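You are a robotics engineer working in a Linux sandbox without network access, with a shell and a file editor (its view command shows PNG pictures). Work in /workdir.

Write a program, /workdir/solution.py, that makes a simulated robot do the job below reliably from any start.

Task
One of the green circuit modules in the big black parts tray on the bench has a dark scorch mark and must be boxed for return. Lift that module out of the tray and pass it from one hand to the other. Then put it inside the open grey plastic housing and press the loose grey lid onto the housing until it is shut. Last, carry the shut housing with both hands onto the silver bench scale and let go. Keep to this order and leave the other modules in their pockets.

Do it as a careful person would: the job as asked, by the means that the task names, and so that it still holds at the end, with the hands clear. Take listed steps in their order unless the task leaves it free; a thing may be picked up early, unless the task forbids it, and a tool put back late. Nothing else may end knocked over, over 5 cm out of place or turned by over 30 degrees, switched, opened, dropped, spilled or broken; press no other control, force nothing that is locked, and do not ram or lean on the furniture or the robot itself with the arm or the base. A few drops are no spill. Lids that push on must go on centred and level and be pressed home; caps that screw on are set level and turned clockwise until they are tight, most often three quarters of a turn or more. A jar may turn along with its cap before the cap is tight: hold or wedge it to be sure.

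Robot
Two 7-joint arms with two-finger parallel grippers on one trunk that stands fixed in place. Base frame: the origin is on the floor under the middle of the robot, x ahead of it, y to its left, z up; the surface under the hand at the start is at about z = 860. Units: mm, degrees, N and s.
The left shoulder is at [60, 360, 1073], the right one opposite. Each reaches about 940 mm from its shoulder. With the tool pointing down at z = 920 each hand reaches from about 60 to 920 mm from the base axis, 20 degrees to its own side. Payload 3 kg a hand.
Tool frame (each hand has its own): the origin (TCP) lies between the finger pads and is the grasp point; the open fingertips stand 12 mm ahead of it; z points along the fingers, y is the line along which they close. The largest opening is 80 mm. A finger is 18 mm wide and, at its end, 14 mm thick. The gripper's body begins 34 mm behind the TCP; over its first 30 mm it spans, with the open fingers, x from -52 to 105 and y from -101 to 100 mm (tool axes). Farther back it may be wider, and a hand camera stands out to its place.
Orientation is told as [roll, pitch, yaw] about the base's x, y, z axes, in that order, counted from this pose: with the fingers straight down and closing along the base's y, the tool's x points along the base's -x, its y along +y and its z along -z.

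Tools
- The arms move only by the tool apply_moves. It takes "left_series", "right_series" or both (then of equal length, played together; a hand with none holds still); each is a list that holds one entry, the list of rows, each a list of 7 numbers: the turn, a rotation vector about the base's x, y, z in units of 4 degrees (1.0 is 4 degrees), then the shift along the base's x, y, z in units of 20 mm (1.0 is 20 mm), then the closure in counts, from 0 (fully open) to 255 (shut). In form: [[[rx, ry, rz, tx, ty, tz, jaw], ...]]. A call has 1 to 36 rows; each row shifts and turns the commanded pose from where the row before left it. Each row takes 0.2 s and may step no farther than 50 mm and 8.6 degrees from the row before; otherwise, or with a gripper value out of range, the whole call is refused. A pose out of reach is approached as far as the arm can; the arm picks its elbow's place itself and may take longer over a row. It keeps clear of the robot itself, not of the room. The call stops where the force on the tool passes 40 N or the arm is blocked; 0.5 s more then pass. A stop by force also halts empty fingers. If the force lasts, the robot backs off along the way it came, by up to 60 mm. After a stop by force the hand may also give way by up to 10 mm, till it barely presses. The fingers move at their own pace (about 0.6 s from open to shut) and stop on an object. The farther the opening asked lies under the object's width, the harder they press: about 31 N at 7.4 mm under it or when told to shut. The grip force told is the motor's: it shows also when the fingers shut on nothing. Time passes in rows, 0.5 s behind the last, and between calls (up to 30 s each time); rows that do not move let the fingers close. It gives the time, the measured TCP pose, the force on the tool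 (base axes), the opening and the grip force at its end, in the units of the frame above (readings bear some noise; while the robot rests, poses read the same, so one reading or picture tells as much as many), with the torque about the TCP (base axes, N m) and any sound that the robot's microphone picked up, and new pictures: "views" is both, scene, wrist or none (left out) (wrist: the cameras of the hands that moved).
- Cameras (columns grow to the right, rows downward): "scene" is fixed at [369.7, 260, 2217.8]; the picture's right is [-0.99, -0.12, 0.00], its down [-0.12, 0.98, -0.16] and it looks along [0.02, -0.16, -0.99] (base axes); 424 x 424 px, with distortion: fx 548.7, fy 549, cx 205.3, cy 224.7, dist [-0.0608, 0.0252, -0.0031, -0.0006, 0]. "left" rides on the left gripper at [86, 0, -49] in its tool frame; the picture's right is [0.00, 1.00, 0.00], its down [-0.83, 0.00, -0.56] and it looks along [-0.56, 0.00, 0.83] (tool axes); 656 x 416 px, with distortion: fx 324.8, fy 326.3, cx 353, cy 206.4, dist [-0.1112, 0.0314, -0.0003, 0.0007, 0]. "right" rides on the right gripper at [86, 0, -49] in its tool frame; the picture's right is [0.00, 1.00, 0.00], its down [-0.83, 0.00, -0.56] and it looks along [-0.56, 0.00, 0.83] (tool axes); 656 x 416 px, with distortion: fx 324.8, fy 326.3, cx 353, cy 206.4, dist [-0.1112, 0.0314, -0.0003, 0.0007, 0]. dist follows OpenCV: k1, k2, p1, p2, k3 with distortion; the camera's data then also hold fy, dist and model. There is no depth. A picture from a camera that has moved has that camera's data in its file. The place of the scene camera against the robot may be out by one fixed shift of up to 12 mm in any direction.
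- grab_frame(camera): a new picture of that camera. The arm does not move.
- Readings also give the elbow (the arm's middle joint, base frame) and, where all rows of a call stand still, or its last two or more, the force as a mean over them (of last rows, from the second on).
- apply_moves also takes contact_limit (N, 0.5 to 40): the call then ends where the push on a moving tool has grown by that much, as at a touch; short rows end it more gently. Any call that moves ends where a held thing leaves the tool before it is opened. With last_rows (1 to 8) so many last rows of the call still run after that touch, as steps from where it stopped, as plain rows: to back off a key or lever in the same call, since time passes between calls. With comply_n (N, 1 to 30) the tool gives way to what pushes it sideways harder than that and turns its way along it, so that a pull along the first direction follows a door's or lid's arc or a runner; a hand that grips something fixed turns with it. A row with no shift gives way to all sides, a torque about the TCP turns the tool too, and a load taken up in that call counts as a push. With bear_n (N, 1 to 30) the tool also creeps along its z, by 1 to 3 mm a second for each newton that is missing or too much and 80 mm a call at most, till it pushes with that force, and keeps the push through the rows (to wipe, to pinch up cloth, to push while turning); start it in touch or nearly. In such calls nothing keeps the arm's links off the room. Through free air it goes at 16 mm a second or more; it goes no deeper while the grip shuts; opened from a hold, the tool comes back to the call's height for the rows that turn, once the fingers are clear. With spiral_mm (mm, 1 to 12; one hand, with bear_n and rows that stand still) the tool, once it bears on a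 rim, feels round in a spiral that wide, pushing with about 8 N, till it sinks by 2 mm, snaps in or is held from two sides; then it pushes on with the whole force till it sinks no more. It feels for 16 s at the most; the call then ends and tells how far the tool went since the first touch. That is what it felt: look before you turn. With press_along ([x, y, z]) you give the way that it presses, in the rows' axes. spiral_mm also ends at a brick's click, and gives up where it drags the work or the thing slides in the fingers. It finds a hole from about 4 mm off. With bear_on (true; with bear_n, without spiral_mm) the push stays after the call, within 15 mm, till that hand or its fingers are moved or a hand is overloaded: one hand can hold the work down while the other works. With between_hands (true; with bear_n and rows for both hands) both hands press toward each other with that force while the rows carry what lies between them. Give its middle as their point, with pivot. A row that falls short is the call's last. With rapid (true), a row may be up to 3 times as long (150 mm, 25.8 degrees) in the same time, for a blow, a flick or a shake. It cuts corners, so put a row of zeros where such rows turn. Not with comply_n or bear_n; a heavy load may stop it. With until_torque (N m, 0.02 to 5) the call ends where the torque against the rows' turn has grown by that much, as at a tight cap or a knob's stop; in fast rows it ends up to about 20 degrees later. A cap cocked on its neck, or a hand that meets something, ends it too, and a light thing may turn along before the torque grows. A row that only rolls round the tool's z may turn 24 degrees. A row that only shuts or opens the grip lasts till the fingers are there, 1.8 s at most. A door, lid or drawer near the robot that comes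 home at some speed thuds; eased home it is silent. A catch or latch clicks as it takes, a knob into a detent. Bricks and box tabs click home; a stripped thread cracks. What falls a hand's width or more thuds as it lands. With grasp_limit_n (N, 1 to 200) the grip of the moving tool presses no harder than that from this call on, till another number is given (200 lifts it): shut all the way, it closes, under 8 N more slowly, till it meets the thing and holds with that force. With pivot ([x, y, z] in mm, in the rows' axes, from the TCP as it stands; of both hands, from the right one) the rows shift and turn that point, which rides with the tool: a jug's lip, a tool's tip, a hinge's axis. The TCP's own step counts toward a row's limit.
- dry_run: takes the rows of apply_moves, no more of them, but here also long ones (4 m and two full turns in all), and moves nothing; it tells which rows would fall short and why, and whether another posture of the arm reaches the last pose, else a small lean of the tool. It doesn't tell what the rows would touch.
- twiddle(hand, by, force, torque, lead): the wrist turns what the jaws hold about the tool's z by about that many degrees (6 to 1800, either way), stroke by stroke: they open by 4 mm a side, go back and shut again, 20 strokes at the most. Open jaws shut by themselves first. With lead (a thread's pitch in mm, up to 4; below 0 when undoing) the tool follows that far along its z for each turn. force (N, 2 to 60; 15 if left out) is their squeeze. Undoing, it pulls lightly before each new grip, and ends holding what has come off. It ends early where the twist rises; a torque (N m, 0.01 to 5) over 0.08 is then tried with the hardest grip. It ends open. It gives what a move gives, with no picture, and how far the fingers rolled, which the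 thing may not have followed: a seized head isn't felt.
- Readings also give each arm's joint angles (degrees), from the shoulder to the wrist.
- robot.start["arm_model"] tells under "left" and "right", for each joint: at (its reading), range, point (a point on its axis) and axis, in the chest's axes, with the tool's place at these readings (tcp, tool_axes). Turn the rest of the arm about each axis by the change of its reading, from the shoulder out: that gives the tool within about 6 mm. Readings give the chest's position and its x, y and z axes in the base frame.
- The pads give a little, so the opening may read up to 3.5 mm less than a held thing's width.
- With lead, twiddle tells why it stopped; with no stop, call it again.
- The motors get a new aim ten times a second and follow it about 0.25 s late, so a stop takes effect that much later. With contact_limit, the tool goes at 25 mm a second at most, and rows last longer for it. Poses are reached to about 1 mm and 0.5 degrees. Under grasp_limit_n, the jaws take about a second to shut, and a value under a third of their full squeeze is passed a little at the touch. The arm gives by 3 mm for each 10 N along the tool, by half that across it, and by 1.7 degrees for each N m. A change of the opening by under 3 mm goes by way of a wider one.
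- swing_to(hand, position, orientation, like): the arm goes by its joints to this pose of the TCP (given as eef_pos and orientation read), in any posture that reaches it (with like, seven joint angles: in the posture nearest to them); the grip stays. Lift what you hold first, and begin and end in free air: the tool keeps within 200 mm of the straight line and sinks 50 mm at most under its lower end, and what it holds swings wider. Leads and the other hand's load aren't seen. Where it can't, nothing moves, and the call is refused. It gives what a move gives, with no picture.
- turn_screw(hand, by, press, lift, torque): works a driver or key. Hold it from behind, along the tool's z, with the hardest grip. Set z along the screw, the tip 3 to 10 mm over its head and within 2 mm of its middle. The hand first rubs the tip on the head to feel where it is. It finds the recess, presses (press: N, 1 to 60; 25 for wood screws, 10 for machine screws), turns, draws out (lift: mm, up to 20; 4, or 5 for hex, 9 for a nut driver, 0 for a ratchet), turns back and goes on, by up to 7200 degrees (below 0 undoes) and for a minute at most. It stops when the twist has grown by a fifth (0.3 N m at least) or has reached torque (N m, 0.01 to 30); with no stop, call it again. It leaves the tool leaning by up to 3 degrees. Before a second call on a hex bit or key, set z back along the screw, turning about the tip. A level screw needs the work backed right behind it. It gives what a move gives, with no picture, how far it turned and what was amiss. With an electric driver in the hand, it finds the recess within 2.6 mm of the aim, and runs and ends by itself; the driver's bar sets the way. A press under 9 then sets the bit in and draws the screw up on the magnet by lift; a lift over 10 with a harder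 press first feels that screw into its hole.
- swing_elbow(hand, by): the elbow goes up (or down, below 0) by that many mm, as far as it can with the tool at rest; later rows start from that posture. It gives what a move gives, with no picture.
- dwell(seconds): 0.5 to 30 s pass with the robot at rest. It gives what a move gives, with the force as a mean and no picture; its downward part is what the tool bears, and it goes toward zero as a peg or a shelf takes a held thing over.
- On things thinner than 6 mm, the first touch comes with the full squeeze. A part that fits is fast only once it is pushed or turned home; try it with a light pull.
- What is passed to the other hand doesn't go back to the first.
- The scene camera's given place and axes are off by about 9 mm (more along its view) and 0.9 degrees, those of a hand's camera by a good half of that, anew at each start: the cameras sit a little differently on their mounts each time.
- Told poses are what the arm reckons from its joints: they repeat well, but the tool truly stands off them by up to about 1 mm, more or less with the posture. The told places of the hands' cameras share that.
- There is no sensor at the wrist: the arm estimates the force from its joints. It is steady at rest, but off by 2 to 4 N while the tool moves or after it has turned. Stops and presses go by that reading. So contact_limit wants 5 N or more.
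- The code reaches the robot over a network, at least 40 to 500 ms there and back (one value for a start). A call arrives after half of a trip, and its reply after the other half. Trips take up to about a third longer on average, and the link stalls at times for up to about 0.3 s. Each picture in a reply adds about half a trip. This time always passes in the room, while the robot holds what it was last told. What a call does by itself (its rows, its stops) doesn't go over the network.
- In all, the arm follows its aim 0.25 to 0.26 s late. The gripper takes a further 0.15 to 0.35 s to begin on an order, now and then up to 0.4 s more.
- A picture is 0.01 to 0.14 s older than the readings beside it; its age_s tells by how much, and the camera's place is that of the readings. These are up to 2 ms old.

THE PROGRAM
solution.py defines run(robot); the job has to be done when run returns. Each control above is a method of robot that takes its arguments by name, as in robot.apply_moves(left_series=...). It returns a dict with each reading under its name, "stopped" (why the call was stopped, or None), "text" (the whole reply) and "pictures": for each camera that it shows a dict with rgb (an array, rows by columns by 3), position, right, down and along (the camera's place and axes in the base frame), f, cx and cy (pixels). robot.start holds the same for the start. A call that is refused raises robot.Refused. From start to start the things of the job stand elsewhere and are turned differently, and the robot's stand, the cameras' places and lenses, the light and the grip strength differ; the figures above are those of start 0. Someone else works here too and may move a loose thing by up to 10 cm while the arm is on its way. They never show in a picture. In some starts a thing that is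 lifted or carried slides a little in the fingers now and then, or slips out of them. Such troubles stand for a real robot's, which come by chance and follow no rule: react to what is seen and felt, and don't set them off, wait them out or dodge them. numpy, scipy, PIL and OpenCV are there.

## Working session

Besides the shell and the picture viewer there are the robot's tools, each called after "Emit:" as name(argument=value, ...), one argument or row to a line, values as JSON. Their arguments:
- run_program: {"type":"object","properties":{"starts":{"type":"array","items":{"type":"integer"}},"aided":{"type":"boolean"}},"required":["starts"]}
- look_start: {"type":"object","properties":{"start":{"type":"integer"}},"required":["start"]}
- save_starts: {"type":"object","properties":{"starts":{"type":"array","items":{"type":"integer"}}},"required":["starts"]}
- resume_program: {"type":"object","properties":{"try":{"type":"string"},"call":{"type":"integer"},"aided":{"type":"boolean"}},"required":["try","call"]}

Start 0 reads:
time: 0.0
left_eef_pos: [567.6, 215.5, 1131.6]
left_orientation: [0.1, 0.0, 0.0]
left_contact_force: [0.0, 0.0, 0.0]
left_ft_torque: [0.0, 0.0, 0.0]
left_gripper_width: 80.0
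left_grip_force: 0.0
left_joint angles: [9.9, -5.6, 5.8, 116.0, 0.5, 69.6, 15.5]
left_elbow: [108.9, 343.2, 1396.1]
right_eef_pos: [526.9, -261.2, 1162.2]
right_orientation: [0.0, -0.1, 0.0]
right_contact_force: [0.0, 0.0, 0.0]
right_ft_torque: [0.0, 0.0, 0.0]
right_gripper_width: 80.0
right_grip_force: 0.1
right_joint angles: [5.8, -15.2, 5.5, 121.7, 1.5, 73.4, 10.7]
right_elbow: [56.1, -352.9, 1399.2]
chest position: [-0.1, 0.0, 1073.2]
chest axes: [[1.0, -0.0002, 0.0], [0.0002, 1.0, 0.0], [0.0, 0.0, 1.0]]
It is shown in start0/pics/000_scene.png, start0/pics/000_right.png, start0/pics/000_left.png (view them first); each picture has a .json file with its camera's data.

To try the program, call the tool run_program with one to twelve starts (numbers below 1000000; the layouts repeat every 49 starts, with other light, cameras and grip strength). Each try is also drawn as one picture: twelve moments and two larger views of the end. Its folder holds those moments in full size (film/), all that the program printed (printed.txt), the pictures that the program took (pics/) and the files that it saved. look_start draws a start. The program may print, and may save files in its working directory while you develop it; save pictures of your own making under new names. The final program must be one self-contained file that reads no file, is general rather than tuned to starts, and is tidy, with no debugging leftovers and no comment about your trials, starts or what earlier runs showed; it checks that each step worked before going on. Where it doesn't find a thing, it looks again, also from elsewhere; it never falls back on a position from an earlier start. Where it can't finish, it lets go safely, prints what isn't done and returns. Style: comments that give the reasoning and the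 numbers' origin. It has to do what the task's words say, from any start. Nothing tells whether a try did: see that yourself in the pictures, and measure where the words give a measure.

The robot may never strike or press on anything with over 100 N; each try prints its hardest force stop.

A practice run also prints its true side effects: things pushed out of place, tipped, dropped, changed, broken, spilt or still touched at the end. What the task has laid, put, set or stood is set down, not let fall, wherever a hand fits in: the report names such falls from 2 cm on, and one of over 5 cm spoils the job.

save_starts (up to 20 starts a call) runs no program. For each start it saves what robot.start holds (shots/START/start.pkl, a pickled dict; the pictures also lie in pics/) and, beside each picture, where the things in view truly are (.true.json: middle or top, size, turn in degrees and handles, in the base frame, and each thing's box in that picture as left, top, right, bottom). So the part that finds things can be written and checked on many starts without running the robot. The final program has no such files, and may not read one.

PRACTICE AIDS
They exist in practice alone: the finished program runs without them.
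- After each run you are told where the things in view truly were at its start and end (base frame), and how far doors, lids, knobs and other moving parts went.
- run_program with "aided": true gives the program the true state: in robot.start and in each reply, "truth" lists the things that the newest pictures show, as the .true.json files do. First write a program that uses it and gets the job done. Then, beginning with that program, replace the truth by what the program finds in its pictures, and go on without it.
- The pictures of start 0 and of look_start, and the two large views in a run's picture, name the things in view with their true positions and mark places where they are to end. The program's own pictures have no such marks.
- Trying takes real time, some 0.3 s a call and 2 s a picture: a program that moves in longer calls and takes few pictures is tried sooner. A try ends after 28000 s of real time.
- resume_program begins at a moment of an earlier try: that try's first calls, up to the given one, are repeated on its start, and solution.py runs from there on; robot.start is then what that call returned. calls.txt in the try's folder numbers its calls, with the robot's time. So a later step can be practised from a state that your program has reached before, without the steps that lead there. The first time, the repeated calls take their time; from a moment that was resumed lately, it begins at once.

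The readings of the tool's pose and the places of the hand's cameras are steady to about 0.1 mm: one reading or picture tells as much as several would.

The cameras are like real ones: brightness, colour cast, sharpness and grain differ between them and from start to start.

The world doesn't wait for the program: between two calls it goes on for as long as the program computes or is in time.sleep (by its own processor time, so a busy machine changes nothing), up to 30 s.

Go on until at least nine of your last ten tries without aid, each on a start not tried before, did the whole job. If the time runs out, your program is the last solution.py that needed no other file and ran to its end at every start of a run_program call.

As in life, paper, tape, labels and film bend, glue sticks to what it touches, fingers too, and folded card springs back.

```bash
cd /workdir; ls -laR . | head -50; cat start0/pics/*.json; nproc; free -g; python3 -c "import cv2, scipy, numpy; print(cv2.__version__, scipy.__version__, numpy.__version__)"
```

```text
.:
total 16
drwxr-xr-x  4 agent agent 4096 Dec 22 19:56 .
drwxr-xr-x 22 root  root  4096 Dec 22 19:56 ..
drwxr-xr-x  2 agent agent 4096 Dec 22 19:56 pics
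drwxr-xr-x  3 agent agent 4096 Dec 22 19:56 start0

./pics:
total 8
drwxr-xr-x 2 agent agent 4096 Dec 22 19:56 .
drwxr-xr-x 4 agent agent 4096 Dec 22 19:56 ..

./start0:
total 12
drwxr-xr-x 3 agent agent 4096 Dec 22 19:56 .
drwxr-xr-x 4 agent agent 4096 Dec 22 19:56 ..
drwxr-xr-x 2 agent agent 4096 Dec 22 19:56 pics

./start0/pics:
total 1092
drwxr-xr-x 2 agent agent   4096 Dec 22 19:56 .
drwxr-xr-x 3 agent agent   4096 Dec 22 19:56 ..
-rw-r--r-- 1 agent agent    271 Jan  1  1970 000_left.json
-rw-r--r-- 1 agent agent 348932 Jan  1  1970 000_left.png
-rw-r--r-- 1 agent agent    272 Jan  1  1970 000_right.json
-rw-r--r-- 1 agent agent 445285 Jan  1  1970 000_right.png
-rw-r--r-- 1 agent agent    276 Jan  1  1970 000_scene.json
-rw-r--r-- 1 agent agent 297948 Jan  1  1970 000_scene.png
{"position": [480.9, 214.4, 1179.9], "right": [-0.0005, 1.0, 0.0017], "down": [0.8279, -0.0005, 0.561], "along": [0.561, 0.0017, -0.8279], "f": 324.8, "cx": 353.0, "cy": 206.4, "fy": 326.3, "dist": [-0.1112, 0.0314, -0.0003, 0.0007, 0], "model": "radial", "age_s": 0.034}{"position": [440.3, -261.9, 1211.2], "right": [-0.0003, 1.0, 0.0007], "down": [0.827, -0.0001, 0.5623], "along": [0.5623, 0.0008, -0.827], "f": 324.8, "cx": 353.0, "cy": 206.4, "fy": 326.3, "dist": [-0.1112, 0.0314, -0.0003, 0.0007, 0], "model": "radial", "age_s": 0.017}{"position": [369.7, 260.0, 2217.8], "right": [-0.9925, -0.122, 0.0], "down": [-0.1204, 0.9793, -0.1629], "along": [0.0199, -0.1617, -0.9866], "f": 548.7, "cx": 205.3, "cy": 224.7, "fy": 549.0, "dist": [-0.0608, 0.0252, -0.0031, -0.0006, 0], "model": "radial", "age_s": 0.034}2
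               total        used        free      shared  buff/cache   available
Mem:               3           0           3           0           0           3
Swap:              0           0           0
4.12.0 1.16.1 2.3.5
```

View /workdir/start0/pics/000_scene.png

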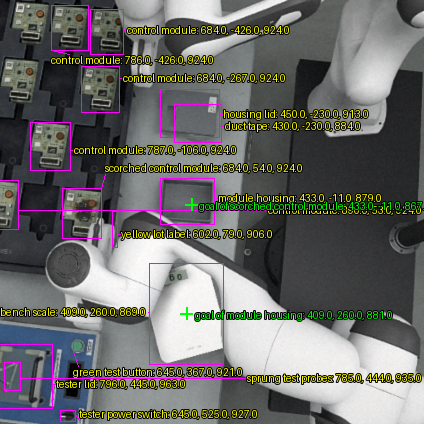

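View /workdir/start0/pics/000_right.png

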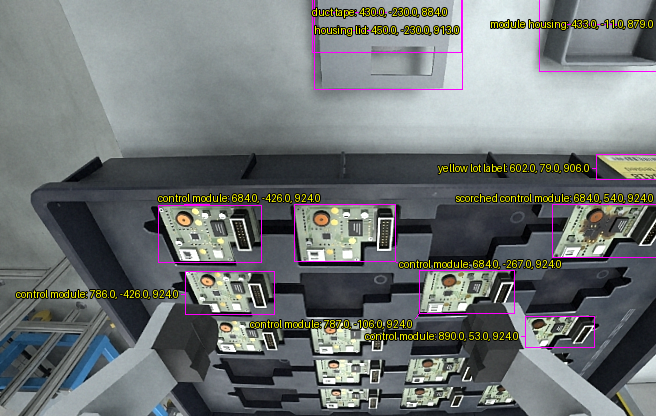

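View /workdir/start0/pics/000_left.png

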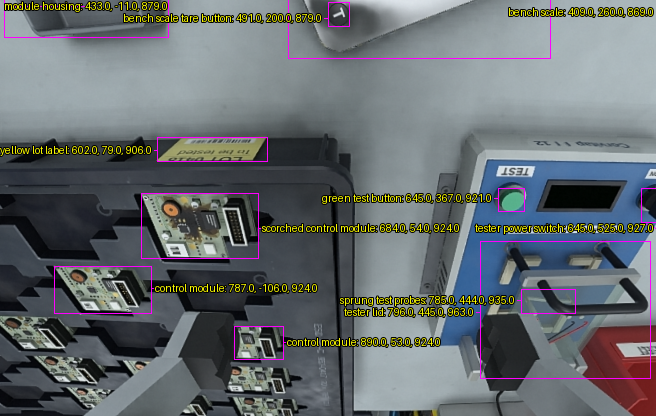

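Emit:
save_starts(
  starts=[0,1,2,3,4,5,6,7,8,9,10,11,12,13,14,15,16,17,18,19],
)

```text
shots/0: start.pkl, pics/000_scene.true.json, pics/000_right.true.json, pics/000_left.true.json
shots/1: start.pkl, pics/000_scene.true.json, pics/000_right.true.json, pics/000_left.true.json
shots/2: start.pkl, pics/000_scene.true.json, pics/000_right.true.json, pics/000_left.true.json
shots/3: start.pkl, pics/000_scene.true.json, pics/000_right.true.json, pics/000_left.true.json
shots/4: start.pkl, pics/000_scene.true.json, pics/000_right.true.json, pics/000_left.true.json
shots/5: start.pkl, pics/000_scene.true.json, pics/000_right.true.json, pics/000_left.true.json
shots/6: start.pkl, pics/000_scene.true.json, pics/000_right.true.json, pics/000_left.true.json
shots/7: start.pkl, pics/000_scene.true.json, pics/000_right.true.json, pics/000_left.true.json
shots/8: start.pkl, pics/000_scene.true.json, pics/000_right.true.json, pics/000_left.true.json
shots/9: start.pkl, pics/000_scene.true.json, pics/000_right.true.json, pics/000_left.true.json
shots/10: start.pkl, pics/000_scene.true.json, pics/000_right.true.json, pics/000_left.true.json
shots/11: start.pkl, pics/000_scene.true.json, pics/000_right.true.json, pics/000_left.true.json
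shots/12: start.pkl, pics/000_scene.true.json, pics/000_right.true.json, pics/000_left.true.json
shots/13: start.pkl, pics/000_scene.true.json, pics/000_right.true.json, pics/000_left.true.json
shots/14: start.pkl, pics/000_scene.true.json, pics/000_right.true.json, pics/000_left.true.json
shots/15: start.pkl, pics/000_scene.true.json, pics/000_right.true.json, pics/000_left.true.json
shots/16: start.pkl, pics/000_scene.true.json, pics/000_right.true.json, pics/000_left.true.json
shots/17: start.pkl, pics/000_scene.true.json, pics/000_right.true.json, pics/000_left.true.json
shots/18: start.pkl, pics/000_scene.true.json, pics/000_right.true.json, pics/000_left.true.json
shots/19: start.pkl, pics/000_scene.true.json, pics/000_right.true.json, pics/000_left.true.json
```

Emit:
save_starts(
  starts=[20,21,22,23,24,25,26,27,28,29,30,31,32,33,34,35,36,37,38,39],
)

```text
shots/20: start.pkl, pics/000_scene.true.json, pics/000_right.true.json, pics/000_left.true.json
shots/21: start.pkl, pics/000_scene.true.json, pics/000_right.true.json, pics/000_left.true.json
shots/22: start.pkl, pics/000_scene.true.json, pics/000_right.true.json, pics/000_left.true.json
shots/23: start.pkl, pics/000_scene.true.json, pics/000_right.true.json, pics/000_left.true.json
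shots/24: start.pkl, pics/000_scene.true.json, pics/000_right.true.json, pics/000_left.true.json
shots/25: start.pkl, pics/000_scene.true.json, pics/000_right.true.json, pics/000_left.true.json
shots/26: start.pkl, pics/000_scene.true.json, pics/000_right.true.json, pics/000_left.true.json
shots/27: start.pkl, pics/000_scene.true.json, pics/000_right.true.json, pics/000_left.true.json
shots/28: start.pkl, pics/000_scene.true.json, pics/000_right.true.json, pics/000_left.true.json
shots/29: start.pkl, pics/000_scene.true.json, pics/000_right.true.json, pics/000_left.true.json
shots/30: start.pkl, pics/000_scene.true.json, pics/000_right.true.json, pics/000_left.true.json
shots/31: start.pkl, pics/000_scene.true.json, pics/000_right.true.json, pics/000_left.true.json
shots/32: start.pkl, pics/000_scene.true.json, pics/000_right.true.json, pics/000_left.true.json
shots/33: start.pkl, pics/000_scene.true.json, pics/000_right.true.json, pics/000_left.true.json
shots/34: start.pkl, pics/000_scene.true.json, pics/000_right.true.json, pics/000_left.true.json
shots/35: start.pkl, pics/000_scene.true.json, pics/000_right.true.json, pics/000_left.true.json
shots/36: start.pkl, pics/000_scene.true.json, pics/000_right.true.json, pics/000_left.true.json
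shots/37: start.pkl, pics/000_scene.true.json, pics/000_right.true.json, pics/000_left.true.json
shots/38: start.pkl, pics/000_scene.true.json, pics/000_right.true.json, pics/000_left.true.json
shots/39: start.pkl, pics/000_scene.true.json, pics/000_right.true.json, pics/000_left.true.json
```

Emit:
save_starts(
  starts=[40,41,42,43,44,45,46,47,48],
)

```text
shots/40: start.pkl, pics/000_scene.true.json, pics/000_right.true.json, pics/000_left.true.json
shots/41: start.pkl, pics/000_scene.true.json, pics/000_right.true.json, pics/000_left.true.json
shots/42: start.pkl, pics/000_scene.true.json, pics/000_right.true.json, pics/000_left.true.json
shots/43: start.pkl, pics/000_scene.true.json, pics/000_right.true.json, pics/000_left.true.json
shots/44: start.pkl, pics/000_scene.true.json, pics/000_right.true.json, pics/000_left.true.json
shots/45: start.pkl, pics/000_scene.true.json, pics/000_right.true.json, pics/000_left.true.json
shots/46: start.pkl, pics/000_scene.true.json, pics/000_right.true.json, pics/000_left.true.json
shots/47: start.pkl, pics/000_scene.true.json, pics/000_right.true.json, pics/000_left.true.json
shots/48: start.pkl, pics/000_scene.true.json, pics/000_right.true.json, pics/000_left.true.json
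```

```bash
cd /workdir; ls shots/0 shots/0/pics; cat shots/0/pics/000_scene.true.json; echo; cat shots/0/pics/000_left.true.json; echo; python3 -c "
import pickle
d=pickle.load(open('shots/0/start.pkl','rb'))
for k,v in d.items():
    if k=='pictures':
        for c,p in v.items():
            print(c,{a:(b if a!='rgb' else b.shape) for a,b in p.items()})
    else: print(k,':',v)
"
```

```text
shots/0:
pics
start.pkl

shots/0/pics:
000_left.json
000_left.png
000_left.true.json
000_right.json
000_right.png
000_right.true.json
000_scene.json
000_scene.png
000_scene.true.json
{"time_s": 0.0, "things": [{"name": "scorched control module", "centre": [684.0, 54.0, 924.0], "size": [86.0, 112.0, 30.0], "yaw": 0.0, "tilt": 0, "foot_top_z": [909.0, 939.0], "box": [62, 188, 101, 238]}, {"name": "module housing", "centre": [433.0, -11.0, 879.0], "size": [102.0, 128.0, 38.0], "yaw": 92.0, "tilt": 0, "foot_top_z": [860.0, 898.0], "box": [160, 178, 214, 224]}, {"name": "bench scale", "centre": [409.0, 260.0, 869.0], "size": [170.0, 220.0, 18.0], "yaw": 21.0, "tilt": 0, "foot_top_z": [860.0, 878.0], "box": [149, 263, 223, 364]}, {"name": "housing lid", "centre": [450.0, -230.0, 913.0], "size": [110.0, 136.0, 10.0], "yaw": -90.0, "tilt": 0, "foot_top_z": [908.0, 918.0], "box": [160, 89, 219, 137]}, {"name": "bench scale tare button", "centre": [491.0, 200.0, 879.0], "handles": [[491.0, 200.0, 881.0]], "moves": "slides", "axis": [0.0, 0.0, -1.0], "now": -0.0, "shut_open": [0.0, 2.0]}, {"name": "yellow lot label", "centre": [602.0, 79.0, 906.0], "size": [90.0, 60.0, 0.0], "yaw": -90.0, "tilt": 90, "foot_top_z": [876.0, 936.0], "box": [112, 211, 117, 247]}, {"name": "green test button", "centre": [645.0, 367.0, 921.0], "handles": [[645.0, 367.0, 927.0]], "moves": "slides", "axis": [0.0,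 0.0, -1.0], "now": -0.0, "shut_open": [0.0, 4.0], "box": [73, 341, 83, 351]}, {"name": "control module", "centre": [684.0, -267.0, 924.0], "size": [86.0, 112.0, 30.0], "yaw": 0.0, "tilt": 0, "foot_top_z": [909.0, 939.0], "box": [81, 66, 119, 112]}, {"name": "duct tape", "centre": [430.0, -230.0, 884.0], "size": [115.0, 115.0, 48.0], "yaw": -90.0, "tilt": 0, "foot_top_z": [860.0, 908.0], "box": [174, 104, 221, 142]}, {"name": "control module", "centre": [684.0, -426.0, 924.0], "size": [86.0, 112.0, 30.0], "yaw": 0.0, "tilt": 0, "foot_top_z": [909.0, 939.0], "box": [90, 9, 123, 54]}, {"name": "tester lid", "centre": [796.0, 445.0, 963.0], "handles": [[713.0, 445.0, 1003.0]], "moves": "turns", "axis": [0.0, 1.0, 0.0], "pivot": [888.0, 445.0, 963.0], "now": 0.0, "shut_open": [0.0, 100.0], "box": [-19, 344, 52, 408]}, {"name": "sprung test probes", "centre": [785.0, 444.0, 935.0], "moves": "slides", "axis": [0.0, 0.0, 1.0], "now": -0.0, "shut_open": [0.0, 5.0], "box": [4, 362, 20, 390]}, {"name": "tester power switch", "centre": [645.0, 525.0, 927.0], "handles": [[645.0, 525.0, 933.0]], "moves": "turns", "axis": [0.0, 0.0, -1.0], "pivot": [645.0, 525.0, 915.0], "now": 0.0, "shut_open": [0.0, 90.0], "box": [60, 410, 75, 421]}, {"name": "control module", "centre": [787.0, -106.0, 924.0], "size": [86.0, 112.0, 30.0], "yaw": 0.0, "tilt": 0, "foot_top_z": [909.0, 939.0], "box": [30, 122, 70, 170]}, {"name": "control module", "centre": [786.0, -426.0, 924.0], "size": [86.0, 112.0, 30.0], "yaw": 0.0, "tilt": 0, "foot_top_z": [909.0, 939.0], "box": [51, 5, 88, 50]}, {"name": "control module", "centre": [890.0, 53.0, 924.0], "size": [86.0, 112.0, 30.0], "yaw": 0.0, "tilt": 0, "foot_top_z": [909.0, 939.0], "box": [-20, 180, 18, 229]}]}
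{"time_s": 0.0, "things": [{"name": "scorched control module", "centre": [684.0, 54.0, 924.0], "size": [86.0, 112.0, 30.0], "yaw": 0.0, "tilt": 0, "foot_top_z": [909.0, 939.0], "box": [141, 193, 258, 258]}, {"name": "module housing", "centre": [433.0, -11.0, 879.0], "size": [102.0, 128.0, 38.0], "yaw": 92.0, "tilt": 0, "foot_top_z": [860.0, 898.0], "box": [4, -25, 168, 37]}, {"name": "bench scale", "centre": [409.0, 260.0, 869.0], "size": [170.0, 220.0, 18.0], "yaw": 21.0, "tilt": 0, "foot_top_z": [860.0, 878.0], "box": [288, -31, 550, 58]}, {"name": "housing lid", "centre": [450.0, -230.0, 913.0], "size": [110.0, 136.0, 10.0], "yaw": -90.0, "tilt": 0, "foot_top_z": [908.0, 918.0]}, {"name": "bench scale tare button", "centre": [491.0, 200.0, 879.0], "handles": [[491.0, 200.0, 881.0]], "moves": "slides", "axis": [0.0, 0.0, -1.0], "now": -0.0, "shut_open": [0.0, 2.0], "box": [328, 2, 349, 26]}, {"name": "yellow lot label", "centre": [602.0, 79.0, 906.0], "size": [90.0, 60.0, 0.0], "yaw": -90.0, "tilt": 90, "foot_top_z": [876.0, 936.0], "box": [157, 137, 267, 161]}, {"name": "green test button", "centre": [645.0, 367.0, 921.0], "handles": [[645.0, 367.0, 927.0]], "moves": "slides", "axis": [0.0, 0.0, -1.0], "now": -0.0, "shut_open": [0.0, 4.0], "box": [498, 188, 524, 211]}, {"name": "control module", "centre": [684.0, -267.0, 924.0], "size": [86.0, 112.0, 30.0], "yaw": 0.0, "tilt": 0, "foot_top_z": [909.0, 939.0]}, {"name": "duct tape", "centre": [430.0, -230.0, 884.0], "size": [115.0, 115.0, 48.0], "yaw": -90.0, "tilt": 0, "foot_top_z": [860.0, 908.0]}, {"name": "control module", "centre": [684.0, -426.0, 924.0], "size": [86.0, 112.0, 30.0], "yaw": 0.0, "tilt": 0, "foot_top_z": [909.0, 939.0]}, {"name": "tester lid", "centre": [796.0, 445.0, 963.0], "handles": [[713.0, 445.0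, 1003.0]], "moves": "turns", "axis": [0.0, 1.0, 0.0], "pivot": [888.0, 445.0, 963.0], "now": 0.0, "shut_open": [0.0, 100.0], "box": [480, 241, 650, 378]}, {"name": "sprung test probes", "centre": [785.0, 444.0, 935.0], "moves": "slides", "axis": [0.0, 0.0, 1.0], "now": -0.0, "shut_open": [0.0, 5.0], "box": [521, 289, 575, 313]}, {"name": "tester power switch", "centre": [645.0, 525.0, 927.0], "handles": [[645.0, 525.0, 933.0]], "moves": "turns", "axis": [0.0, 0.0, -1.0], "pivot": [645.0, 525.0, 915.0], "now": 0.0, "shut_open": [0.0, 90.0], "box": [641, 188, 679, 222]}, {"name": "control module", "centre": [787.0, -106.0, 924.0], "size": [86.0, 112.0, 30.0], "yaw": 0.0, "tilt": 0, "foot_top_z": [909.0, 939.0], "box": [54, 266, 151, 313]}, {"name": "control module", "centre": [786.0, -426.0, 924.0], "size": [86.0, 112.0, 30.0], "yaw": 0.0, "tilt": 0, "foot_top_z": [909.0, 939.0]}, {"name": "control module", "centre": [890.0, 53.0, 924.0], "size": [86.0, 112.0, 30.0], "yaw": 0.0, "tilt": 0, "foot_top_z": [909.0, 939.0], "box": [234, 326, 283, 359]}]}
stopped : None
text : time: 0.0
left_eef_pos: [567.6, 215.5, 1131.6]
left_orientation: [0.1, 0.0, 0.0]
left_contact_force: [0.0, 0.0, 0.0]
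left_ft_torque: [0.0, 0.0, 0.0]
left_gripper_width: 80.0
left_grip_force: 0.0
left_joint angles: [9.9, -5.6, 5.8, 116.0, 0.5, 69.6, 15.5]
left_elbow: [108.9, 343.2, 1396.1]
right_eef_pos: [526.9, -261.2, 1162.2]
right_orientation: [0.0, -0.1, 0.0]
right_contact_force: [0.0, 0.0, 0.0]
right_ft_torque: [0.0, 0.0, 0.0]
right_gripper_width: 80.0
right_grip_force: 0.1
right_joint angles: [5.8, -15.2, 5.5, 121.7, 1.5, 73.4, 10.7]
right_elbow: [56.1, -352.9, 1399.2]
chest position: [-0.1, 0.0, 1073.2]
chest axes: [[1.0, -0.0002, 0.0], [0.0002, 1.0, 0.0], [0.0, 0.0, 1.0]]
time : 0.0
left_eef_pos : [567.6, 215.5, 1131.6]
left_orientation : [0.1, 0.0, 0.0]
left_contact_force : [0.0, 0.0, 0.0]
left_ft_torque : [0.0, 0.0, 0.0]
left_gripper_width : 80.0
left_grip_force : 0.0
left_joint angles : [9.9, -5.6, 5.8, 116.0, 0.5, 69.6, 15.5]
left_elbow : [108.9, 343.2, 1396.1]
right_eef_pos : [526.9, -261.2, 1162.2]
right_orientation : [0.0, -0.1, 0.0]
right_contact_force : [0.0, 0.0, 0.0]
right_ft_torque : [0.0, 0.0, 0.0]
right_gripper_width : 80.0
right_grip_force : 0.1
right_joint angles : [5.8, -15.2, 5.5, 121.7, 1.5, 73.4, 10.7]
right_elbow : [56.1, -352.9, 1399.2]
chest position : [-0.1, 0.0, 1073.2]
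chest axes : [[1.0, -0.0002, 0.0], [0.0002, 1.0, 0.0], [0.0, 0.0, 1.0]]
scene {'position': array([ 369.7,  260. , 2217.8]), 'right': array([-0.9925, -0.122 ,  0.    ]), 'down': array([-0.1204,  0.9793, -0.1629]), 'along': array([ 0.0199, -0.1617, -0.9866]), 'f': 548.7, 'cx': 205.3, 'cy': 224.7, 'fy': 549.0, 'dist': array([-0.0608,  0.0252, -0.0031, -0.0006,  0.    ]), 'model': 'radial', 'age_s': 0.034, 'rgb': (424, 424, 3)}
right {'position': array([ 440.3, -261.9, 1211.2]), 'right': array([-3.e-04,  1.e+00,  7.e-04]), 'down': array([ 8.270e-01, -1.000e-04,  5.623e-01]), 'along': array([ 5.623e-01,  8.000e-04, -8.270e-01]), 'f': 324.8, 'cx': 353.0, 'cy': 206.4, 'fy': 326.3, 'dist': array([-0.1112,  0.0314, -0.0003,  0.0007,  0.    ]), 'model': 'radial', 'age_s': 0.017, 'rgb': (416, 656, 3)}
left {'position': array([ 480.9,  214.4, 1179.9]), 'right': array([-5.0e-04,  1.0e+00,  1.7e-03]), 'down': array([ 8.279e-01, -5.000e-04,  5.610e-01]), 'along': array([ 0.561 ,  0.0017, -0.8279]), 'f': 324.8, 'cx': 353.0, 'cy': 206.4, 'fy': 326.3, 'dist': array([-0.1112,  0.0314, -0.0003,  0.0007,  0.    ]), 'model': 'radial', 'age_s': 0.034, 'rgb': (416, 656, 3)}
arm_model : {'left': {'at': [9.89, -5.61, 5.8, 116.05, 0.52, 69.58, 15.52], 'range': [[-164.0, 164.0], [-99.0, 99.0], [-164.0, 164.0], [6.0, 174.0], [-164.0, 164.0], [-33.0, 179.0], [-209.0, 119.0]], 'point': [[60.0, 360.0, 0.0], [60.0, 360.0, 0.0], [29.6, 365.3, 314.5], [108.6, 343.1, 322.5], [482.9, 238.6, 265.5], [482.9, 238.6, 265.5], [567.7, 215.3, 158.5]], 'axis': [[0.0, 0.0, -1.0], [0.1718, 0.9851, 0.0], [0.0963, -0.0168, -0.9952], [0.2701, 0.9628, 0.0099], [-0.903, 0.2497, 0.3496], [0.267, 0.9637, 0.0014], [0.0004, -0.0016, 1.0]], 'slides': [False, False, False, False, False, False, False], 'tcp': [567.6, 215.5, 58.5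], 'tool_axes': [[-1.0, -0.0005, 0.0004], [-0.0005, 1.0, 0.0016], [-0.0004, 0.0016, -1.0]]}, 'right': {'at': [5.84, -15.16, 5.49, 121.66, 1.52, 73.36, 10.68], 'range': [[-164.0, 164.0], [-99.0, 99.0], [-164.0, 164.0], [6.0, 174.0], [-164.0, 164.0], [-33.0, 179.0], [-209.0, 119.0]], 'point': [[60.0, -360.0, 0.0], [60.0, -360.0, 0.0], [-22.2, -368.4, 305.0], [55.8, -352.5, 326.5], [440.2, -277.6, 296.1], [440.2, -277.6, 296.1], [526.8, -261.2, 189.2]], 'axis': [[0.0, 0.0, 1.0], [-0.1018, 0.9948, 0.0], [-0.2602, -0.0266, 0.9652], [-0.1932, 0.9809, -0.025], [0.9418, 0.1782, -0.2851], [-0.1858, 0.9826, 0.0004], [0.0013, 0.0006, -1.0]], 'slides': [False, False, False, False, False, False, False], 'tcp': [526.9, -261.1, 89.2], 'tool_axes': [[-1.0, -0.0006, -0.0013], [-0.0006, 1.0, 0.0006], [0.0013, 0.0006, -1.0]]}}
```

```bash
cd /workdir; mkdir -p tools view; cat > tools/tab.py <<'E'
import json,pickle,glob
for s in range(49):
    th={}
    mods=[]
    for c in ['scene','left','right']:
        for t in json.load(open(f'shots/{s}/pics/000_{c}.true.json'))['things']:
            th.setdefault(t['name'],t)
    d=pickle.load(open(f'shots/{s}/start.pkl','rb'))
    def f(n):
        t=th.get(n)
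        if not t: return 'None'
        return f"{t['centre'][0]:.0f},{t['centre'][1]:.0f},{t['centre'][2]:.0f} y{t.get('yaw')}"
    print(s,'M',f('scorched control module'),'| H',f('module housing'),'| L',f('housing lid'),'| T',f('duct tape'),'| S',f('bench scale'),'| lab',f('yellow lot label'))
    if s<100: print('    ',[k for k in th if k not in ('scorched control module','module housing','housing lid','duct tape','bench scale','yellow lot label','control module','bench scale tare button','green test button','tester lid','sprung test probes','tester power switch')], d['pictures']['scene']['position'], d['left_eef_pos'], d['right_eef_pos'], th['module housing']['size'],th['housing lid']['size'],th['bench scale']['size'],th.get('scorched control module',{}).get('size'))
E
python3 tools/tab.py
```

```text
0 M 684,54,924 y0.0 | H 433,-11,879 y92.0 | L 450,-230,913 y-90.0 | T 430,-230,884 y-90.0 | S 409,260,869 y21.0 | lab 602,79,906 y-90.0
     [] [ 369.7  260.  2217.8] [567.6, 215.5, 1131.6] [526.9, -261.2, 1162.2] [102.0, 128.0, 38.0] [110.0, 136.0, 10.0] [170.0, 220.0, 18.0] [86.0, 112.0, 30.0]
1 M 834,37,924 y0.0 | H 518,-77,879 y164.0 | L 600,-230,913 y-90.0 | T 580,-230,884 y-90.0 | S 594,249,869 y33.0 | lab 752,62,906 y-90.0
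     [] [ 562.1  -97.1 1849.6] [607.7, 274.3, 1172.5] [524.8, -192.0, 1143.8] [102.0, 128.0, 38.0] [110.0, 136.0, 10.0] [170.0, 220.0, 18.0] [86.0, 112.0, 30.0]
2 M 684,102,924 y0.0 | H 388,31,879 y-12.0 | L 450,-180,913 y-90.0 | T 430,-180,884 y-90.0 | S 381,318,869 y-172.0 | lab 602,127,906 y-90.0
     ['right bench drawer'] [ 203.3   99.7 1857.1] [529.9, 297.7, 1122.9] [498.9, -177.3, 1131.3] [102.0, 128.0, 38.0] [110.0, 136.0, 10.0] [170.0, 220.0, 18.0] [86.0, 112.0, 30.0]
3 M 681,220,924 y0.0 | H 339,37,879 y47.0 | L 400,-130,913 y-90.0 | T 380,-130,884 y-90.0 | S 448,228,869 y-84.0 | lab 599,245,906 y-90.0
     [] [ 352.1 -216.  1798.1] [482.2, 360.3, 1121.3] [572.4, -106.9, 1122.5] [102.0, 128.0, 38.0] [110.0, 136.0, 10.0] [170.0, 220.0, 18.0] [86.0, 112.0, 30.0]
4 M 689,120,924 y0.0 | H 509,74,879 y93.0 | L 500,-230,913 y-90.0 | T 480,-230,884 y-90.0 | S 454,374,869 y-163.0 | lab 607,145,906 y-90.0
     [] [ 497.4   12.3 1927.9] [520.1, 357.3, 1118.4] [536.1, -131.8, 1163.9] [102.0, 128.0, 38.0] [110.0, 136.0, 10.0] [170.0, 220.0, 18.0] [86.0, 112.0, 30.0]
5 M 734,114,924 y0.0 | H 544,-49,879 y81.0 | L 500,-180,913 y-90.0 | T 480,-180,884 y-90.0 | S 447,166,869 y68.0 | lab 652,139,906 y-90.0
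     [] [ 525.7  -19.  1835.9] [616.9, 318.9, 1194.4] [593.4, -272.9, 1164.5] [102.0, 128.0, 38.0] [110.0, 136.0, 10.0] [170.0, 220.0, 18.0] [86.0, 112.0, 30.0]
6 M 734,81,924 y0.0 | H 489,42,879 y-94.0 | L 500,-180,913 y-90.0 | T 480,-180,884 y-90.0 | S 504,331,869 y156.0 | lab 652,106,906 y-90.0
     ['bench parts tray'] [ 590.4  104.4 1909.9] [479.6, 308.6, 1145.5] [591.9, -171.1, 1133.3] [102.0, 128.0, 38.0] [110.0, 136.0, 10.0] [170.0, 220.0, 18.0] [86.0, 112.0, 30.0]
7 M 684,262,924 y0.0 | H 384,99,879 y53.0 | L 450,-130,913 y-90.0 | T 430,-130,884 y-90.0 | S 383,368,869 y177.0 | lab 602,287,906 y-90.0
     ['bench parts tray'] [ 740.2  205.6 1840.3] [489.9, 423.3, 1164.7] [643.4, -89.2, 1168.1] [102.0, 128.0, 38.0] [110.0, 136.0, 10.0] [170.0, 220.0, 18.0] [86.0, 112.0, 30.0]
8 M 769,120,924 y0.0 | H 402,-62,879 y-8.0 | L 500,-230,913 y-90.0 | T 480,-230,884 y-90.0 | S 478,330,869 y164.0 | lab 687,145,906 y-90.0
     ['right bench drawer'] [ 215.2  242.  2218.2] [565.1, 246.4, 1196.5] [559.4, -186.6, 1127.9] [102.0, 128.0, 38.0] [110.0, 136.0, 10.0] [170.0, 220.0, 18.0] [86.0, 112.0, 30.0]
9 M 724,170,924 y0.0 | H 451,55,879 y49.0 | L 450,-180,913 y-90.0 | T 430,-180,884 y-90.0 | S 481,320,869 y-152.0 | lab 642,195,906 y-90.0
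     [] [ 714.   358.3 1861.6] [481.0, 287.4, 1148.9] [608.6, -162.5, 1169.2] [102.0, 128.0, 38.0] [110.0, 136.0, 10.0] [170.0, 220.0, 18.0] [86.0, 112.0, 30.0]
10 M 653,170,924 y0.0 | H 408,123,879 y-75.0 | L 450,-180,913 y-90.0 | T 430,-180,884 y-90.0 | S 417,348,869 y-97.0 | lab 571,195,906 y-90.0
     [] [ 312.7   35.  1889.1] [517.6, 413.6, 1132.0] [649.7, -166.8, 1140.5] [102.0, 128.0, 38.0] [110.0, 136.0, 10.0] [170.0, 220.0, 18.0] [86.0, 112.0, 30.0]
11 M 727,170,924 y0.0 | H 500,75,879 y145.0 | L 450,-180,913 y-90.0 | T 430,-180,884 y-90.0 | S 468,350,869 y102.0 | lab 645,195,906 y-90.0
     [] [ 299.1  262.9 1896.8] [534.6, 329.2, 1211.8] [508.9, -98.1, 1154.1] [102.0, 128.0, 38.0] [110.0, 136.0, 10.0] [170.0, 220.0, 18.0] [86.0, 112.0, 30.0]
12 M 684,80,924 y0.0 | H 386,42,879 y153.0 | L 450,-230,913 y-90.0 | T 430,-230,884 y-90.0 | S 471,406,869 y18.0 | lab 602,105,906 y-90.0
     ['bench parts tray'] [ 418.9  316.  2289. ] [469.7, 334.8, 1132.5] [667.7, -166.6, 1163.3] [102.0, 128.0, 38.0] [110.0, 136.0, 10.0] [170.0, 220.0, 18.0] [86.0, 112.0, 30.0]
13 M 684,132,924 y0.0 | H 432,47,879 y30.0 | L 450,-130,913 y-90.0 | T 430,-130,884 y-90.0 | S 411,244,869 y-90.0 | lab 602,157,906 y-90.0
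     [] [ 236.2  175.9 1801.1] [589.3, 291.5, 1145.3] [522.5, -134.4, 1191.5] [102.0, 128.0, 38.0] [110.0, 136.0, 10.0] [170.0, 220.0, 18.0] [86.0, 112.0, 30.0]
14 M 634,170,924 y0.0 | H 428,77,879 y-30.0 | L 450,-180,913 y-90.0 | T 430,-180,884 y-90.0 | S 390,300,869 y-90.0 | lab 552,195,906 y-90.0
     [] [ 303.3  106.3 1852.4] [495.6, 381.6, 1177.5] [521.5, -106.3, 1217.3] [102.0, 128.0, 38.0] [110.0, 136.0, 10.0] [170.0, 220.0, 18.0] [86.0, 112.0, 30.0]
15 M 640,220,924 y0.0 | H 364,50,879 y127.0 | L 450,-130,913 y-90.0 | T 430,-130,884 y-90.0 | S 397,253,869 y93.0 | lab 558,245,906 y-90.0
     ['bench parts tray'] [ 228.7  -69.5 1786.5] [447.6, 288.6, 1147.4] [611.6, -144.6, 1119.2] [102.0, 128.0, 38.0] [110.0, 136.0, 10.0] [170.0, 220.0, 18.0] [86.0, 112.0, 30.0]
16 M 633,120,924 y0.0 | H 359,107,879 y15.0 | L 450,-230,913 y-90.0 | T 430,-230,884 y-90.0 | S 419,423,869 y-122.0 | lab 551,145,906 y-90.0
     ['bench parts tray'] [  86.   -49.6 1883.4] [504.5, 448.8, 1207.8] [558.7, -103.2, 1185.4] [102.0, 128.0, 38.0] [110.0, 136.0, 10.0] [170.0, 220.0, 18.0] [86.0, 112.0, 30.0]
17 M 626,70,924 y0.0 | H 379,-17,879 y32.0 | L 450,-280,913 y-90.0 | T 430,-280,884 y-90.0 | S 382,200,869 y-90.0 | lab 544,95,906 y-90.0
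     [] [ 274.8  -61.  1828.7] [531.3, 250.6, 1137.4] [603.4, -253.5, 1221.6] [102.0, 128.0, 38.0] [110.0, 136.0, 10.0] [170.0, 220.0, 18.0] [86.0, 112.0, 30.0]
18 M 684,149,924 y0.0 | H 496,-38,879 y-149.0 | L 450,-230,913 y-90.0 | T 430,-230,884 y-90.0 | S 460,500,869 y-54.0 | lab 602,174,906 y-90.0
     [] [ 634.1  436.4 1958.3] [591.6, 346.9, 1181.2] [521.7, -139.1, 1142.8] [102.0, 128.0, 38.0] [110.0, 136.0, 10.0] [170.0, 220.0, 18.0] [86.0, 112.0, 30.0]
19 M 727,120,924 y0.0 | H 392,28,879 y-100.0 | L 450,-230,913 y-90.0 | T 430,-230,884 y-90.0 | S 452,395,869 y-100.0 | lab 645,145,906 y-90.0
     [] [ 255.6 -167.4 1882.4] [570.6, 385.9, 1160.6] [562.6, -110.4, 1118.5] [102.0, 128.0, 38.0] [110.0, 136.0, 10.0] [170.0, 220.0, 18.0] [86.0, 112.0, 30.0]
20 M 634,137,924 y0.0 | H 400,-3,879 y-90.0 | L 400,-130,913 y-90.0 | T 380,-130,884 y-90.0 | S 388,179,869 y103.0 | lab 552,162,906 y-90.0
     ['bench parts tray'] [ 353.2  -64.6 1812.7] [516.6, 213.5, 1196.3] [546.2, -176.1, 1116.5] [102.0, 128.0, 38.0] [110.0, 136.0, 10.0] [170.0, 220.0, 18.0] [86.0, 112.0, 30.0]
21 M 684,110,924 y0.0 | H 478,-20,879 y80.0 | L 450,-180,913 y-90.0 | T 430,-180,884 y-90.0 | S 404,455,869 y-22.0 | lab 602,135,906 y-90.0
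     [] [ 167.4  331.  1902.2] [432.5, 317.9, 1213.2] [530.2, -87.5, 1185.3] [102.0, 128.0, 38.0] [110.0, 136.0, 10.0] [170.0, 220.0, 18.0] [86.0, 112.0, 30.0]
22 M 684,53,924 y0.0 | H 355,-80,879 y-102.0 | L 450,-230,913 y-90.0 | T 430,-230,884 y-90.0 | S 429,130,869 y163.0 | lab 602,78,906 y-90.0
     [] [ 340.1 -133.3 1824.2] [581.4, 177.2, 1213.6] [548.1, -330.5, 1199.8] [102.0, 128.0, 38.0] [110.0, 136.0, 10.0] [170.0, 220.0, 18.0] [86.0, 112.0, 30.0]
23 M 685,220,924 y0.0 | H 395,96,879 y-11.0 | L 400,-130,913 y-90.0 | T 380,-130,884 y-90.0 | S 349,393,869 y150.0 | lab 603,245,906 y-90.0
     [] [ 238.6  254.8 2270.1] [454.0, 327.2, 1156.8] [482.1, -56.5, 1199.2] [102.0, 128.0, 38.0] [110.0, 136.0, 10.0] [170.0, 220.0, 18.0] [86.0, 112.0, 30.0]
24 M 634,139,924 y0.0 | H 349,46,879 y118.0 | L 400,-130,913 y-90.0 | T 380,-130,884 y-90.0 | S 360,460,869 y-14.0 | lab None
     ['bench parts tray'] [ 255.2  344.1 1921.1] [547.0, 397.5, 1218.2] [595.7, -130.3, 1189.3] [102.0, 128.0, 38.0] [110.0, 136.0, 10.0] [170.0, 220.0, 18.0] [86.0, 112.0, 30.0]
25 M 778,220,924 y0.0 | H 492,155,879 y47.0 | L 500,-130,913 y-90.0 | T 480,-130,884 y-90.0 | S 523,421,869 y-31.0 | lab 696,245,906 y-90.0
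     [] [ 758.2  139.2 1930.2] [558.1, 405.0, 1132.1] [617.8, -78.5, 1141.2] [102.0, 128.0, 38.0] [110.0, 136.0, 10.0] [170.0, 220.0, 18.0] [86.0, 112.0, 30.0]
26 M 734,52,924 y0.0 | H 541,-72,879 y-61.0 | L 500,-230,913 y-90.0 | T 480,-230,884 y-90.0 | S 472,264,869 y119.0 | lab 652,77,906 y-90.0
     ['right bench drawer'] [ 257.   -34.1 1842.9] [525.1, 227.7, 1131.1] [546.6, -267.1, 1128.3] [102.0, 128.0, 38.0] [110.0, 136.0, 10.0] [170.0, 220.0, 18.0] [86.0, 112.0, 30.0]
27 M 684,208,924 y0.0 | H 421,8,879 y-134.0 | L 450,-180,913 y-90.0 | T 430,-180,884 y-90.0 | S 462,467,869 y-176.0 | lab 602,233,906 y-90.0
     [] [1145.1  735.9 1944.9] [531.7, 348.6, 1124.3] [612.7, -87.7, 1139.1] [102.0, 128.0, 38.0] [110.0, 136.0, 10.0] [170.0, 220.0, 18.0] [86.0, 112.0, 30.0]
28 M 626,120,924 y0.0 | H 385,21,879 y15.0 | L 450,-230,913 y-90.0 | T 430,-230,884 y-90.0 | S 445,410,869 y-89.0 | lab None
     ['bench parts tray'] [ 359.3  239.3 1911.7] [600.6, 307.7, 1207.5] [625.9, -220.2, 1185.6] [102.0, 128.0, 38.0] [110.0, 136.0, 10.0] [170.0, 220.0, 18.0] [86.0, 112.0, 30.0]
29 M 637,120,924 y0.0 | H 381,-7,879 y-152.0 | L 450,-230,913 y-90.0 | T None | S 455,455,869 y-97.0 | lab 555,145,906 y-90.0
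     [] [ 162.6   65.  1913. ] [567.0, 396.8, 1144.1] [637.4, -226.0, 1182.4] [102.0, 128.0, 38.0] [110.0, 136.0, 10.0] [170.0, 220.0, 18.0] [86.0, 112.0, 30.0]
30 M 758,120,924 y0.0 | H 482,-28,879 y-78.0 | L 500,-230,913 y-90.0 | T 480,-230,884 y-90.0 | S 466,352,869 y54.0 | lab 676,145,906 y-90.0
     [] [ 500.9  413.7 2251.2] [567.7, 297.7, 1153.3] [642.4, -253.0, 1184.4] [102.0, 128.0, 38.0] [110.0, 136.0, 10.0] [170.0, 220.0, 18.0] [86.0, 112.0, 30.0]
31 M 771,170,924 y0.0 | H 535,186,879 y-178.0 | L 500,-180,913 y-90.0 | T 480,-180,884 y-90.0 | S 502,439,869 y-21.0 | lab 689,195,906 y-90.0
     [] [ 707.2   79.8 1963.7] [527.9, 359.9, 1169.2] [531.5, -16.5, 1148.0] [102.0, 128.0, 38.0] [110.0, 136.0, 10.0] [170.0, 220.0, 18.0] [86.0, 112.0, 30.0]
32 M 700,170,924 y0.0 | H 507,133,879 y168.0 | L 500,-180,913 y-90.0 | T 480,-180,884 y-90.0 | S 462,404,869 y26.0 | lab 618,195,906 y-90.0
     [] [ 622.5  416.1 1884.5] [464.6, 333.5, 1120.3] [535.6, -118.9, 1189.9] [102.0, 128.0, 38.0] [110.0, 136.0, 10.0] [170.0, 220.0, 18.0] [86.0, 112.0, 30.0]
33 M 631,220,924 y0.0 | H 418,141,879 y-93.0 | L 450,-130,913 y-90.0 | T 430,-130,884 y-90.0 | S 397,533,869 y37.0 | lab 549,245,906 y-90.0
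     ['bench parts tray'] [ 324.6  456.7 1954.1] [367.6, 386.4, 1147.7] [620.2, -39.6, 1144.9] [102.0, 128.0, 38.0] [110.0, 136.0, 10.0] [170.0, 220.0, 18.0] [86.0, 112.0, 30.0]
34 M 729,170,924 y0.0 | H 397,63,879 y-108.0 | L 450,-180,913 y-90.0 | T 430,-180,884 y-90.0 | S 451,331,869 y-128.0 | lab 647,195,906 y-90.0
     [] [ 273.   -69.3 2242.3] [554.0, 423.4, 1134.3] [569.8, -76.7, 1156.9] [102.0, 128.0, 38.0] [110.0, 136.0, 10.0] [170.0, 220.0, 18.0] [86.0, 112.0, 30.0]
35 M 684,162,924 y0.0 | H 478,155,879 y-86.0 | L 450,-130,913 y-90.0 | T 430,-130,884 y-90.0 | S 447,387,869 y95.0 | lab 602,187,906 y-90.0
     [] [ 570.9 -154.4 2225.7] [448.5, 409.8, 1179.7] [483.7, -37.2, 1160.4] [102.0, 128.0, 38.0] [110.0, 136.0, 10.0] [170.0, 220.0, 18.0] [86.0, 112.0, 30.0]
36 M 719,170,924 y0.0 | H 535,119,879 y23.0 | L 450,-180,913 y-90.0 | T 430,-180,884 y-90.0 | S 473,536,869 y102.0 | lab 637,195,906 y-90.0
     [] [ 959.8  197.6 2273.5] [502.2, 327.8, 1126.4] [484.3, -13.7, 1163.9] [102.0, 128.0, 38.0] [110.0, 136.0, 10.0] [170.0, 220.0, 18.0] [86.0, 112.0, 30.0]
37 M 684,145,924 y0.0 | H 475,23,879 y41.0 | L 450,-130,913 y-90.0 | T 430,-130,884 y-90.0 | S 411,323,869 y-131.0 | lab 602,170,906 y-90.0
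     ['bench parts tray'] [  85.4  -51.5 2164.1] [618.2, 324.5, 1218.5] [638.1, -166.9, 1190.2] [102.0, 128.0, 38.0] [110.0, 136.0, 10.0] [170.0, 220.0, 18.0] [86.0, 112.0, 30.0]
38 M 684,95,924 y0.0 | H 446,10,879 y180.0 | L 450,-180,913 y-90.0 | T None | S 421,275,869 y-104.0 | lab 602,120,906 y-90.0
     ['bench parts tray'] [ 527.1  -58.3 1858.8] [553.3, 256.1, 1178.3] [642.9, -140.7, 1131.9] [102.0, 128.0, 38.0] [110.0, 136.0, 10.0] [170.0, 220.0, 18.0] [86.0, 112.0, 30.0]
39 M 637,220,924 y0.0 | H 457,185,879 y86.0 | L 450,-130,913 y-90.0 | T 430,-130,884 y-90.0 | S 382,444,869 y-5.0 | lab 555,245,906 y-90.0
     [] [ 266.2  310.1 1904.6] [531.7, 453.1, 1179.8] [482.8, -47.6, 1207.2] [102.0, 128.0, 38.0] [110.0, 136.0, 10.0] [170.0, 220.0, 18.0] [86.0, 112.0, 30.0]
40 M 684,262,924 y0.0 | H 378,99,879 y157.0 | L 450,-130,913 y-90.0 | T 430,-130,884 y-90.0 | S 475,585,869 y-176.0 | lab 602,287,906 y-90.0
     [] [ 829.6  470.9 2266.1] [422.9, 457.0, 1122.3] [484.6, 25.5, 1183.8] [102.0, 128.0, 38.0] [110.0, 136.0, 10.0] [170.0, 220.0, 18.0] [86.0, 112.0, 30.0]
41 M 772,220,924 y0.0 | H 406,67,879 y153.0 | L 500,-130,913 y-90.0 | T 480,-130,884 y-90.0 | S 496,483,869 y106.0 | lab 690,245,906 y-90.0
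     [] [ 252.4  430.8 1880.6] [506.8, 404.6, 1203.5] [594.8, -78.2, 1219.3] [102.0, 128.0, 38.0] [110.0, 136.0, 10.0] [170.0, 220.0, 18.0] [86.0, 112.0, 30.0]
42 M 656,170,924 y0.0 | H 468,46,879 y22.0 | L 450,-180,913 y-90.0 | T 430,-180,884 y-90.0 | S 408,528,869 y63.0 | lab 574,195,906 y-90.0
     ['bench parts tray'] [ 721.2  323.8 1940.1] [464.9, 306.3, 1176.3] [640.9, -59.7, 1134.0] [102.0, 128.0, 38.0] [110.0, 136.0, 10.0] [170.0, 220.0, 18.0] [86.0, 112.0, 30.0]
43 M 734,93,924 y0.0 | H 519,152,879 y-127.0 | L 500,-180,913 y-90.0 | T 480,-180,884 y-90.0 | S 513,433,869 y40.0 | lab 652,118,906 y-90.0
     [] [ 542.5  587.5 2244. ] [468.5, 396.6, 1123.5] [559.2, -152.8, 1137.8] [102.0, 128.0, 38.0] [110.0, 136.0, 10.0] [170.0, 220.0, 18.0] [86.0, 112.0, 30.0]
44 M 734,194,924 y0.0 | H 531,119,879 y31.0 | L 500,-180,913 y-90.0 | T 480,-180,884 y-90.0 | S 482,397,869 y83.0 | lab 652,219,906 y-90.0
     [] [ 167.4   66.9 1862.2] [494.7, 411.1, 1129.5] [562.5, -113.0, 1116.2] [102.0, 128.0, 38.0] [110.0, 136.0, 10.0] [170.0, 220.0, 18.0] [86.0, 112.0, 30.0]
45 M 663,170,924 y0.0 | H 417,140,879 y-95.0 | L 400,-180,913 y-90.0 | T 380,-180,884 y-90.0 | S 412,454,869 y-89.0 | lab 581,195,906 y-90.0
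     [] [ 355.2   25.5 1960. ] [421.9, 357.4, 1142.9] [484.7, 1.0, 1190.0] [102.0, 128.0, 38.0] [110.0, 136.0, 10.0] [170.0, 220.0, 18.0] [86.0, 112.0, 30.0]
46 M 643,170,924 y0.0 | H 454,116,879 y-63.0 | L 450,-180,913 y-90.0 | T 430,-180,884 y-90.0 | S 375,347,869 y12.0 | lab 561,195,906 y-90.0
     [] [ 306.4 -111.9 2230.5] [572.8, 395.1, 1176.2] [536.7, -87.3, 1154.5] [102.0, 128.0, 38.0] [110.0, 136.0, 10.0] [170.0, 220.0, 18.0] [86.0, 112.0, 30.0]
47 M 664,170,924 y0.0 | H 314,228,879 y153.0 | L 400,-180,913 y-90.0 | T 380,-180,884 y-90.0 | S 375,487,869 y45.0 | lab 582,195,906 y-90.0
     [] [ 446.4  -37.1 1974.4] [422.1, 454.1, 1160.6] [482.2, 55.1, 1149.9] [102.0, 128.0, 38.0] [110.0, 136.0, 10.0] [170.0, 220.0, 18.0] [86.0, 112.0, 30.0]
48 M 582,170,924 y0.0 | H 357,76,879 y36.0 | L 400,-180,913 y-90.0 | T 380,-180,884 y-90.0 | S 390,441,869 y92.0 | lab 500,195,906 y-90.0
     [] [ 302.8  286.2 1916.5] [515.0, 374.3, 1191.0] [477.3, -84.9, 1212.2] [102.0, 128.0, 38.0] [110.0, 136.0, 10.0] [170.0, 220.0, 18.0] [86.0, 112.0, 30.0]
```

```bash
cd /workdir; cat > tools/mont.py <<'E'
import pickle,sys,numpy as np,cv2
cam=sys.argv[1]; ids=[int(a) for a in sys.argv[3:]]
ims=[]
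for s in ids:
    d=pickle.load(open(f'shots/{s}/start.pkl','rb'))
    im=d['pictures'][cam]['rgb'][:,:,::-1].copy()
    cv2.putText(im,str(s),(5,20),0,0.7,(0,0,255),2)
    ims.append(im)
n=4 if cam=='scene' else 3
while len(ims)%n: ims.append(np.zeros_like(ims[0]))
cv2.imwrite(sys.argv[2],np.vstack([np.hstack(ims[i:i+n]) for i in range(0,len(ims),n)]))
E
python3 tools/mont.py scene view/a.png 0 1 2 3 4 5 6 7 8 9 10 11; python3 tools/mont.py left view/b.png 0 1 2 3 4 5 6 7 8;python3 tools/mont.py right view/c.png 0 1 2 3 4 5 6 7 8
```

```text
(no output)
```

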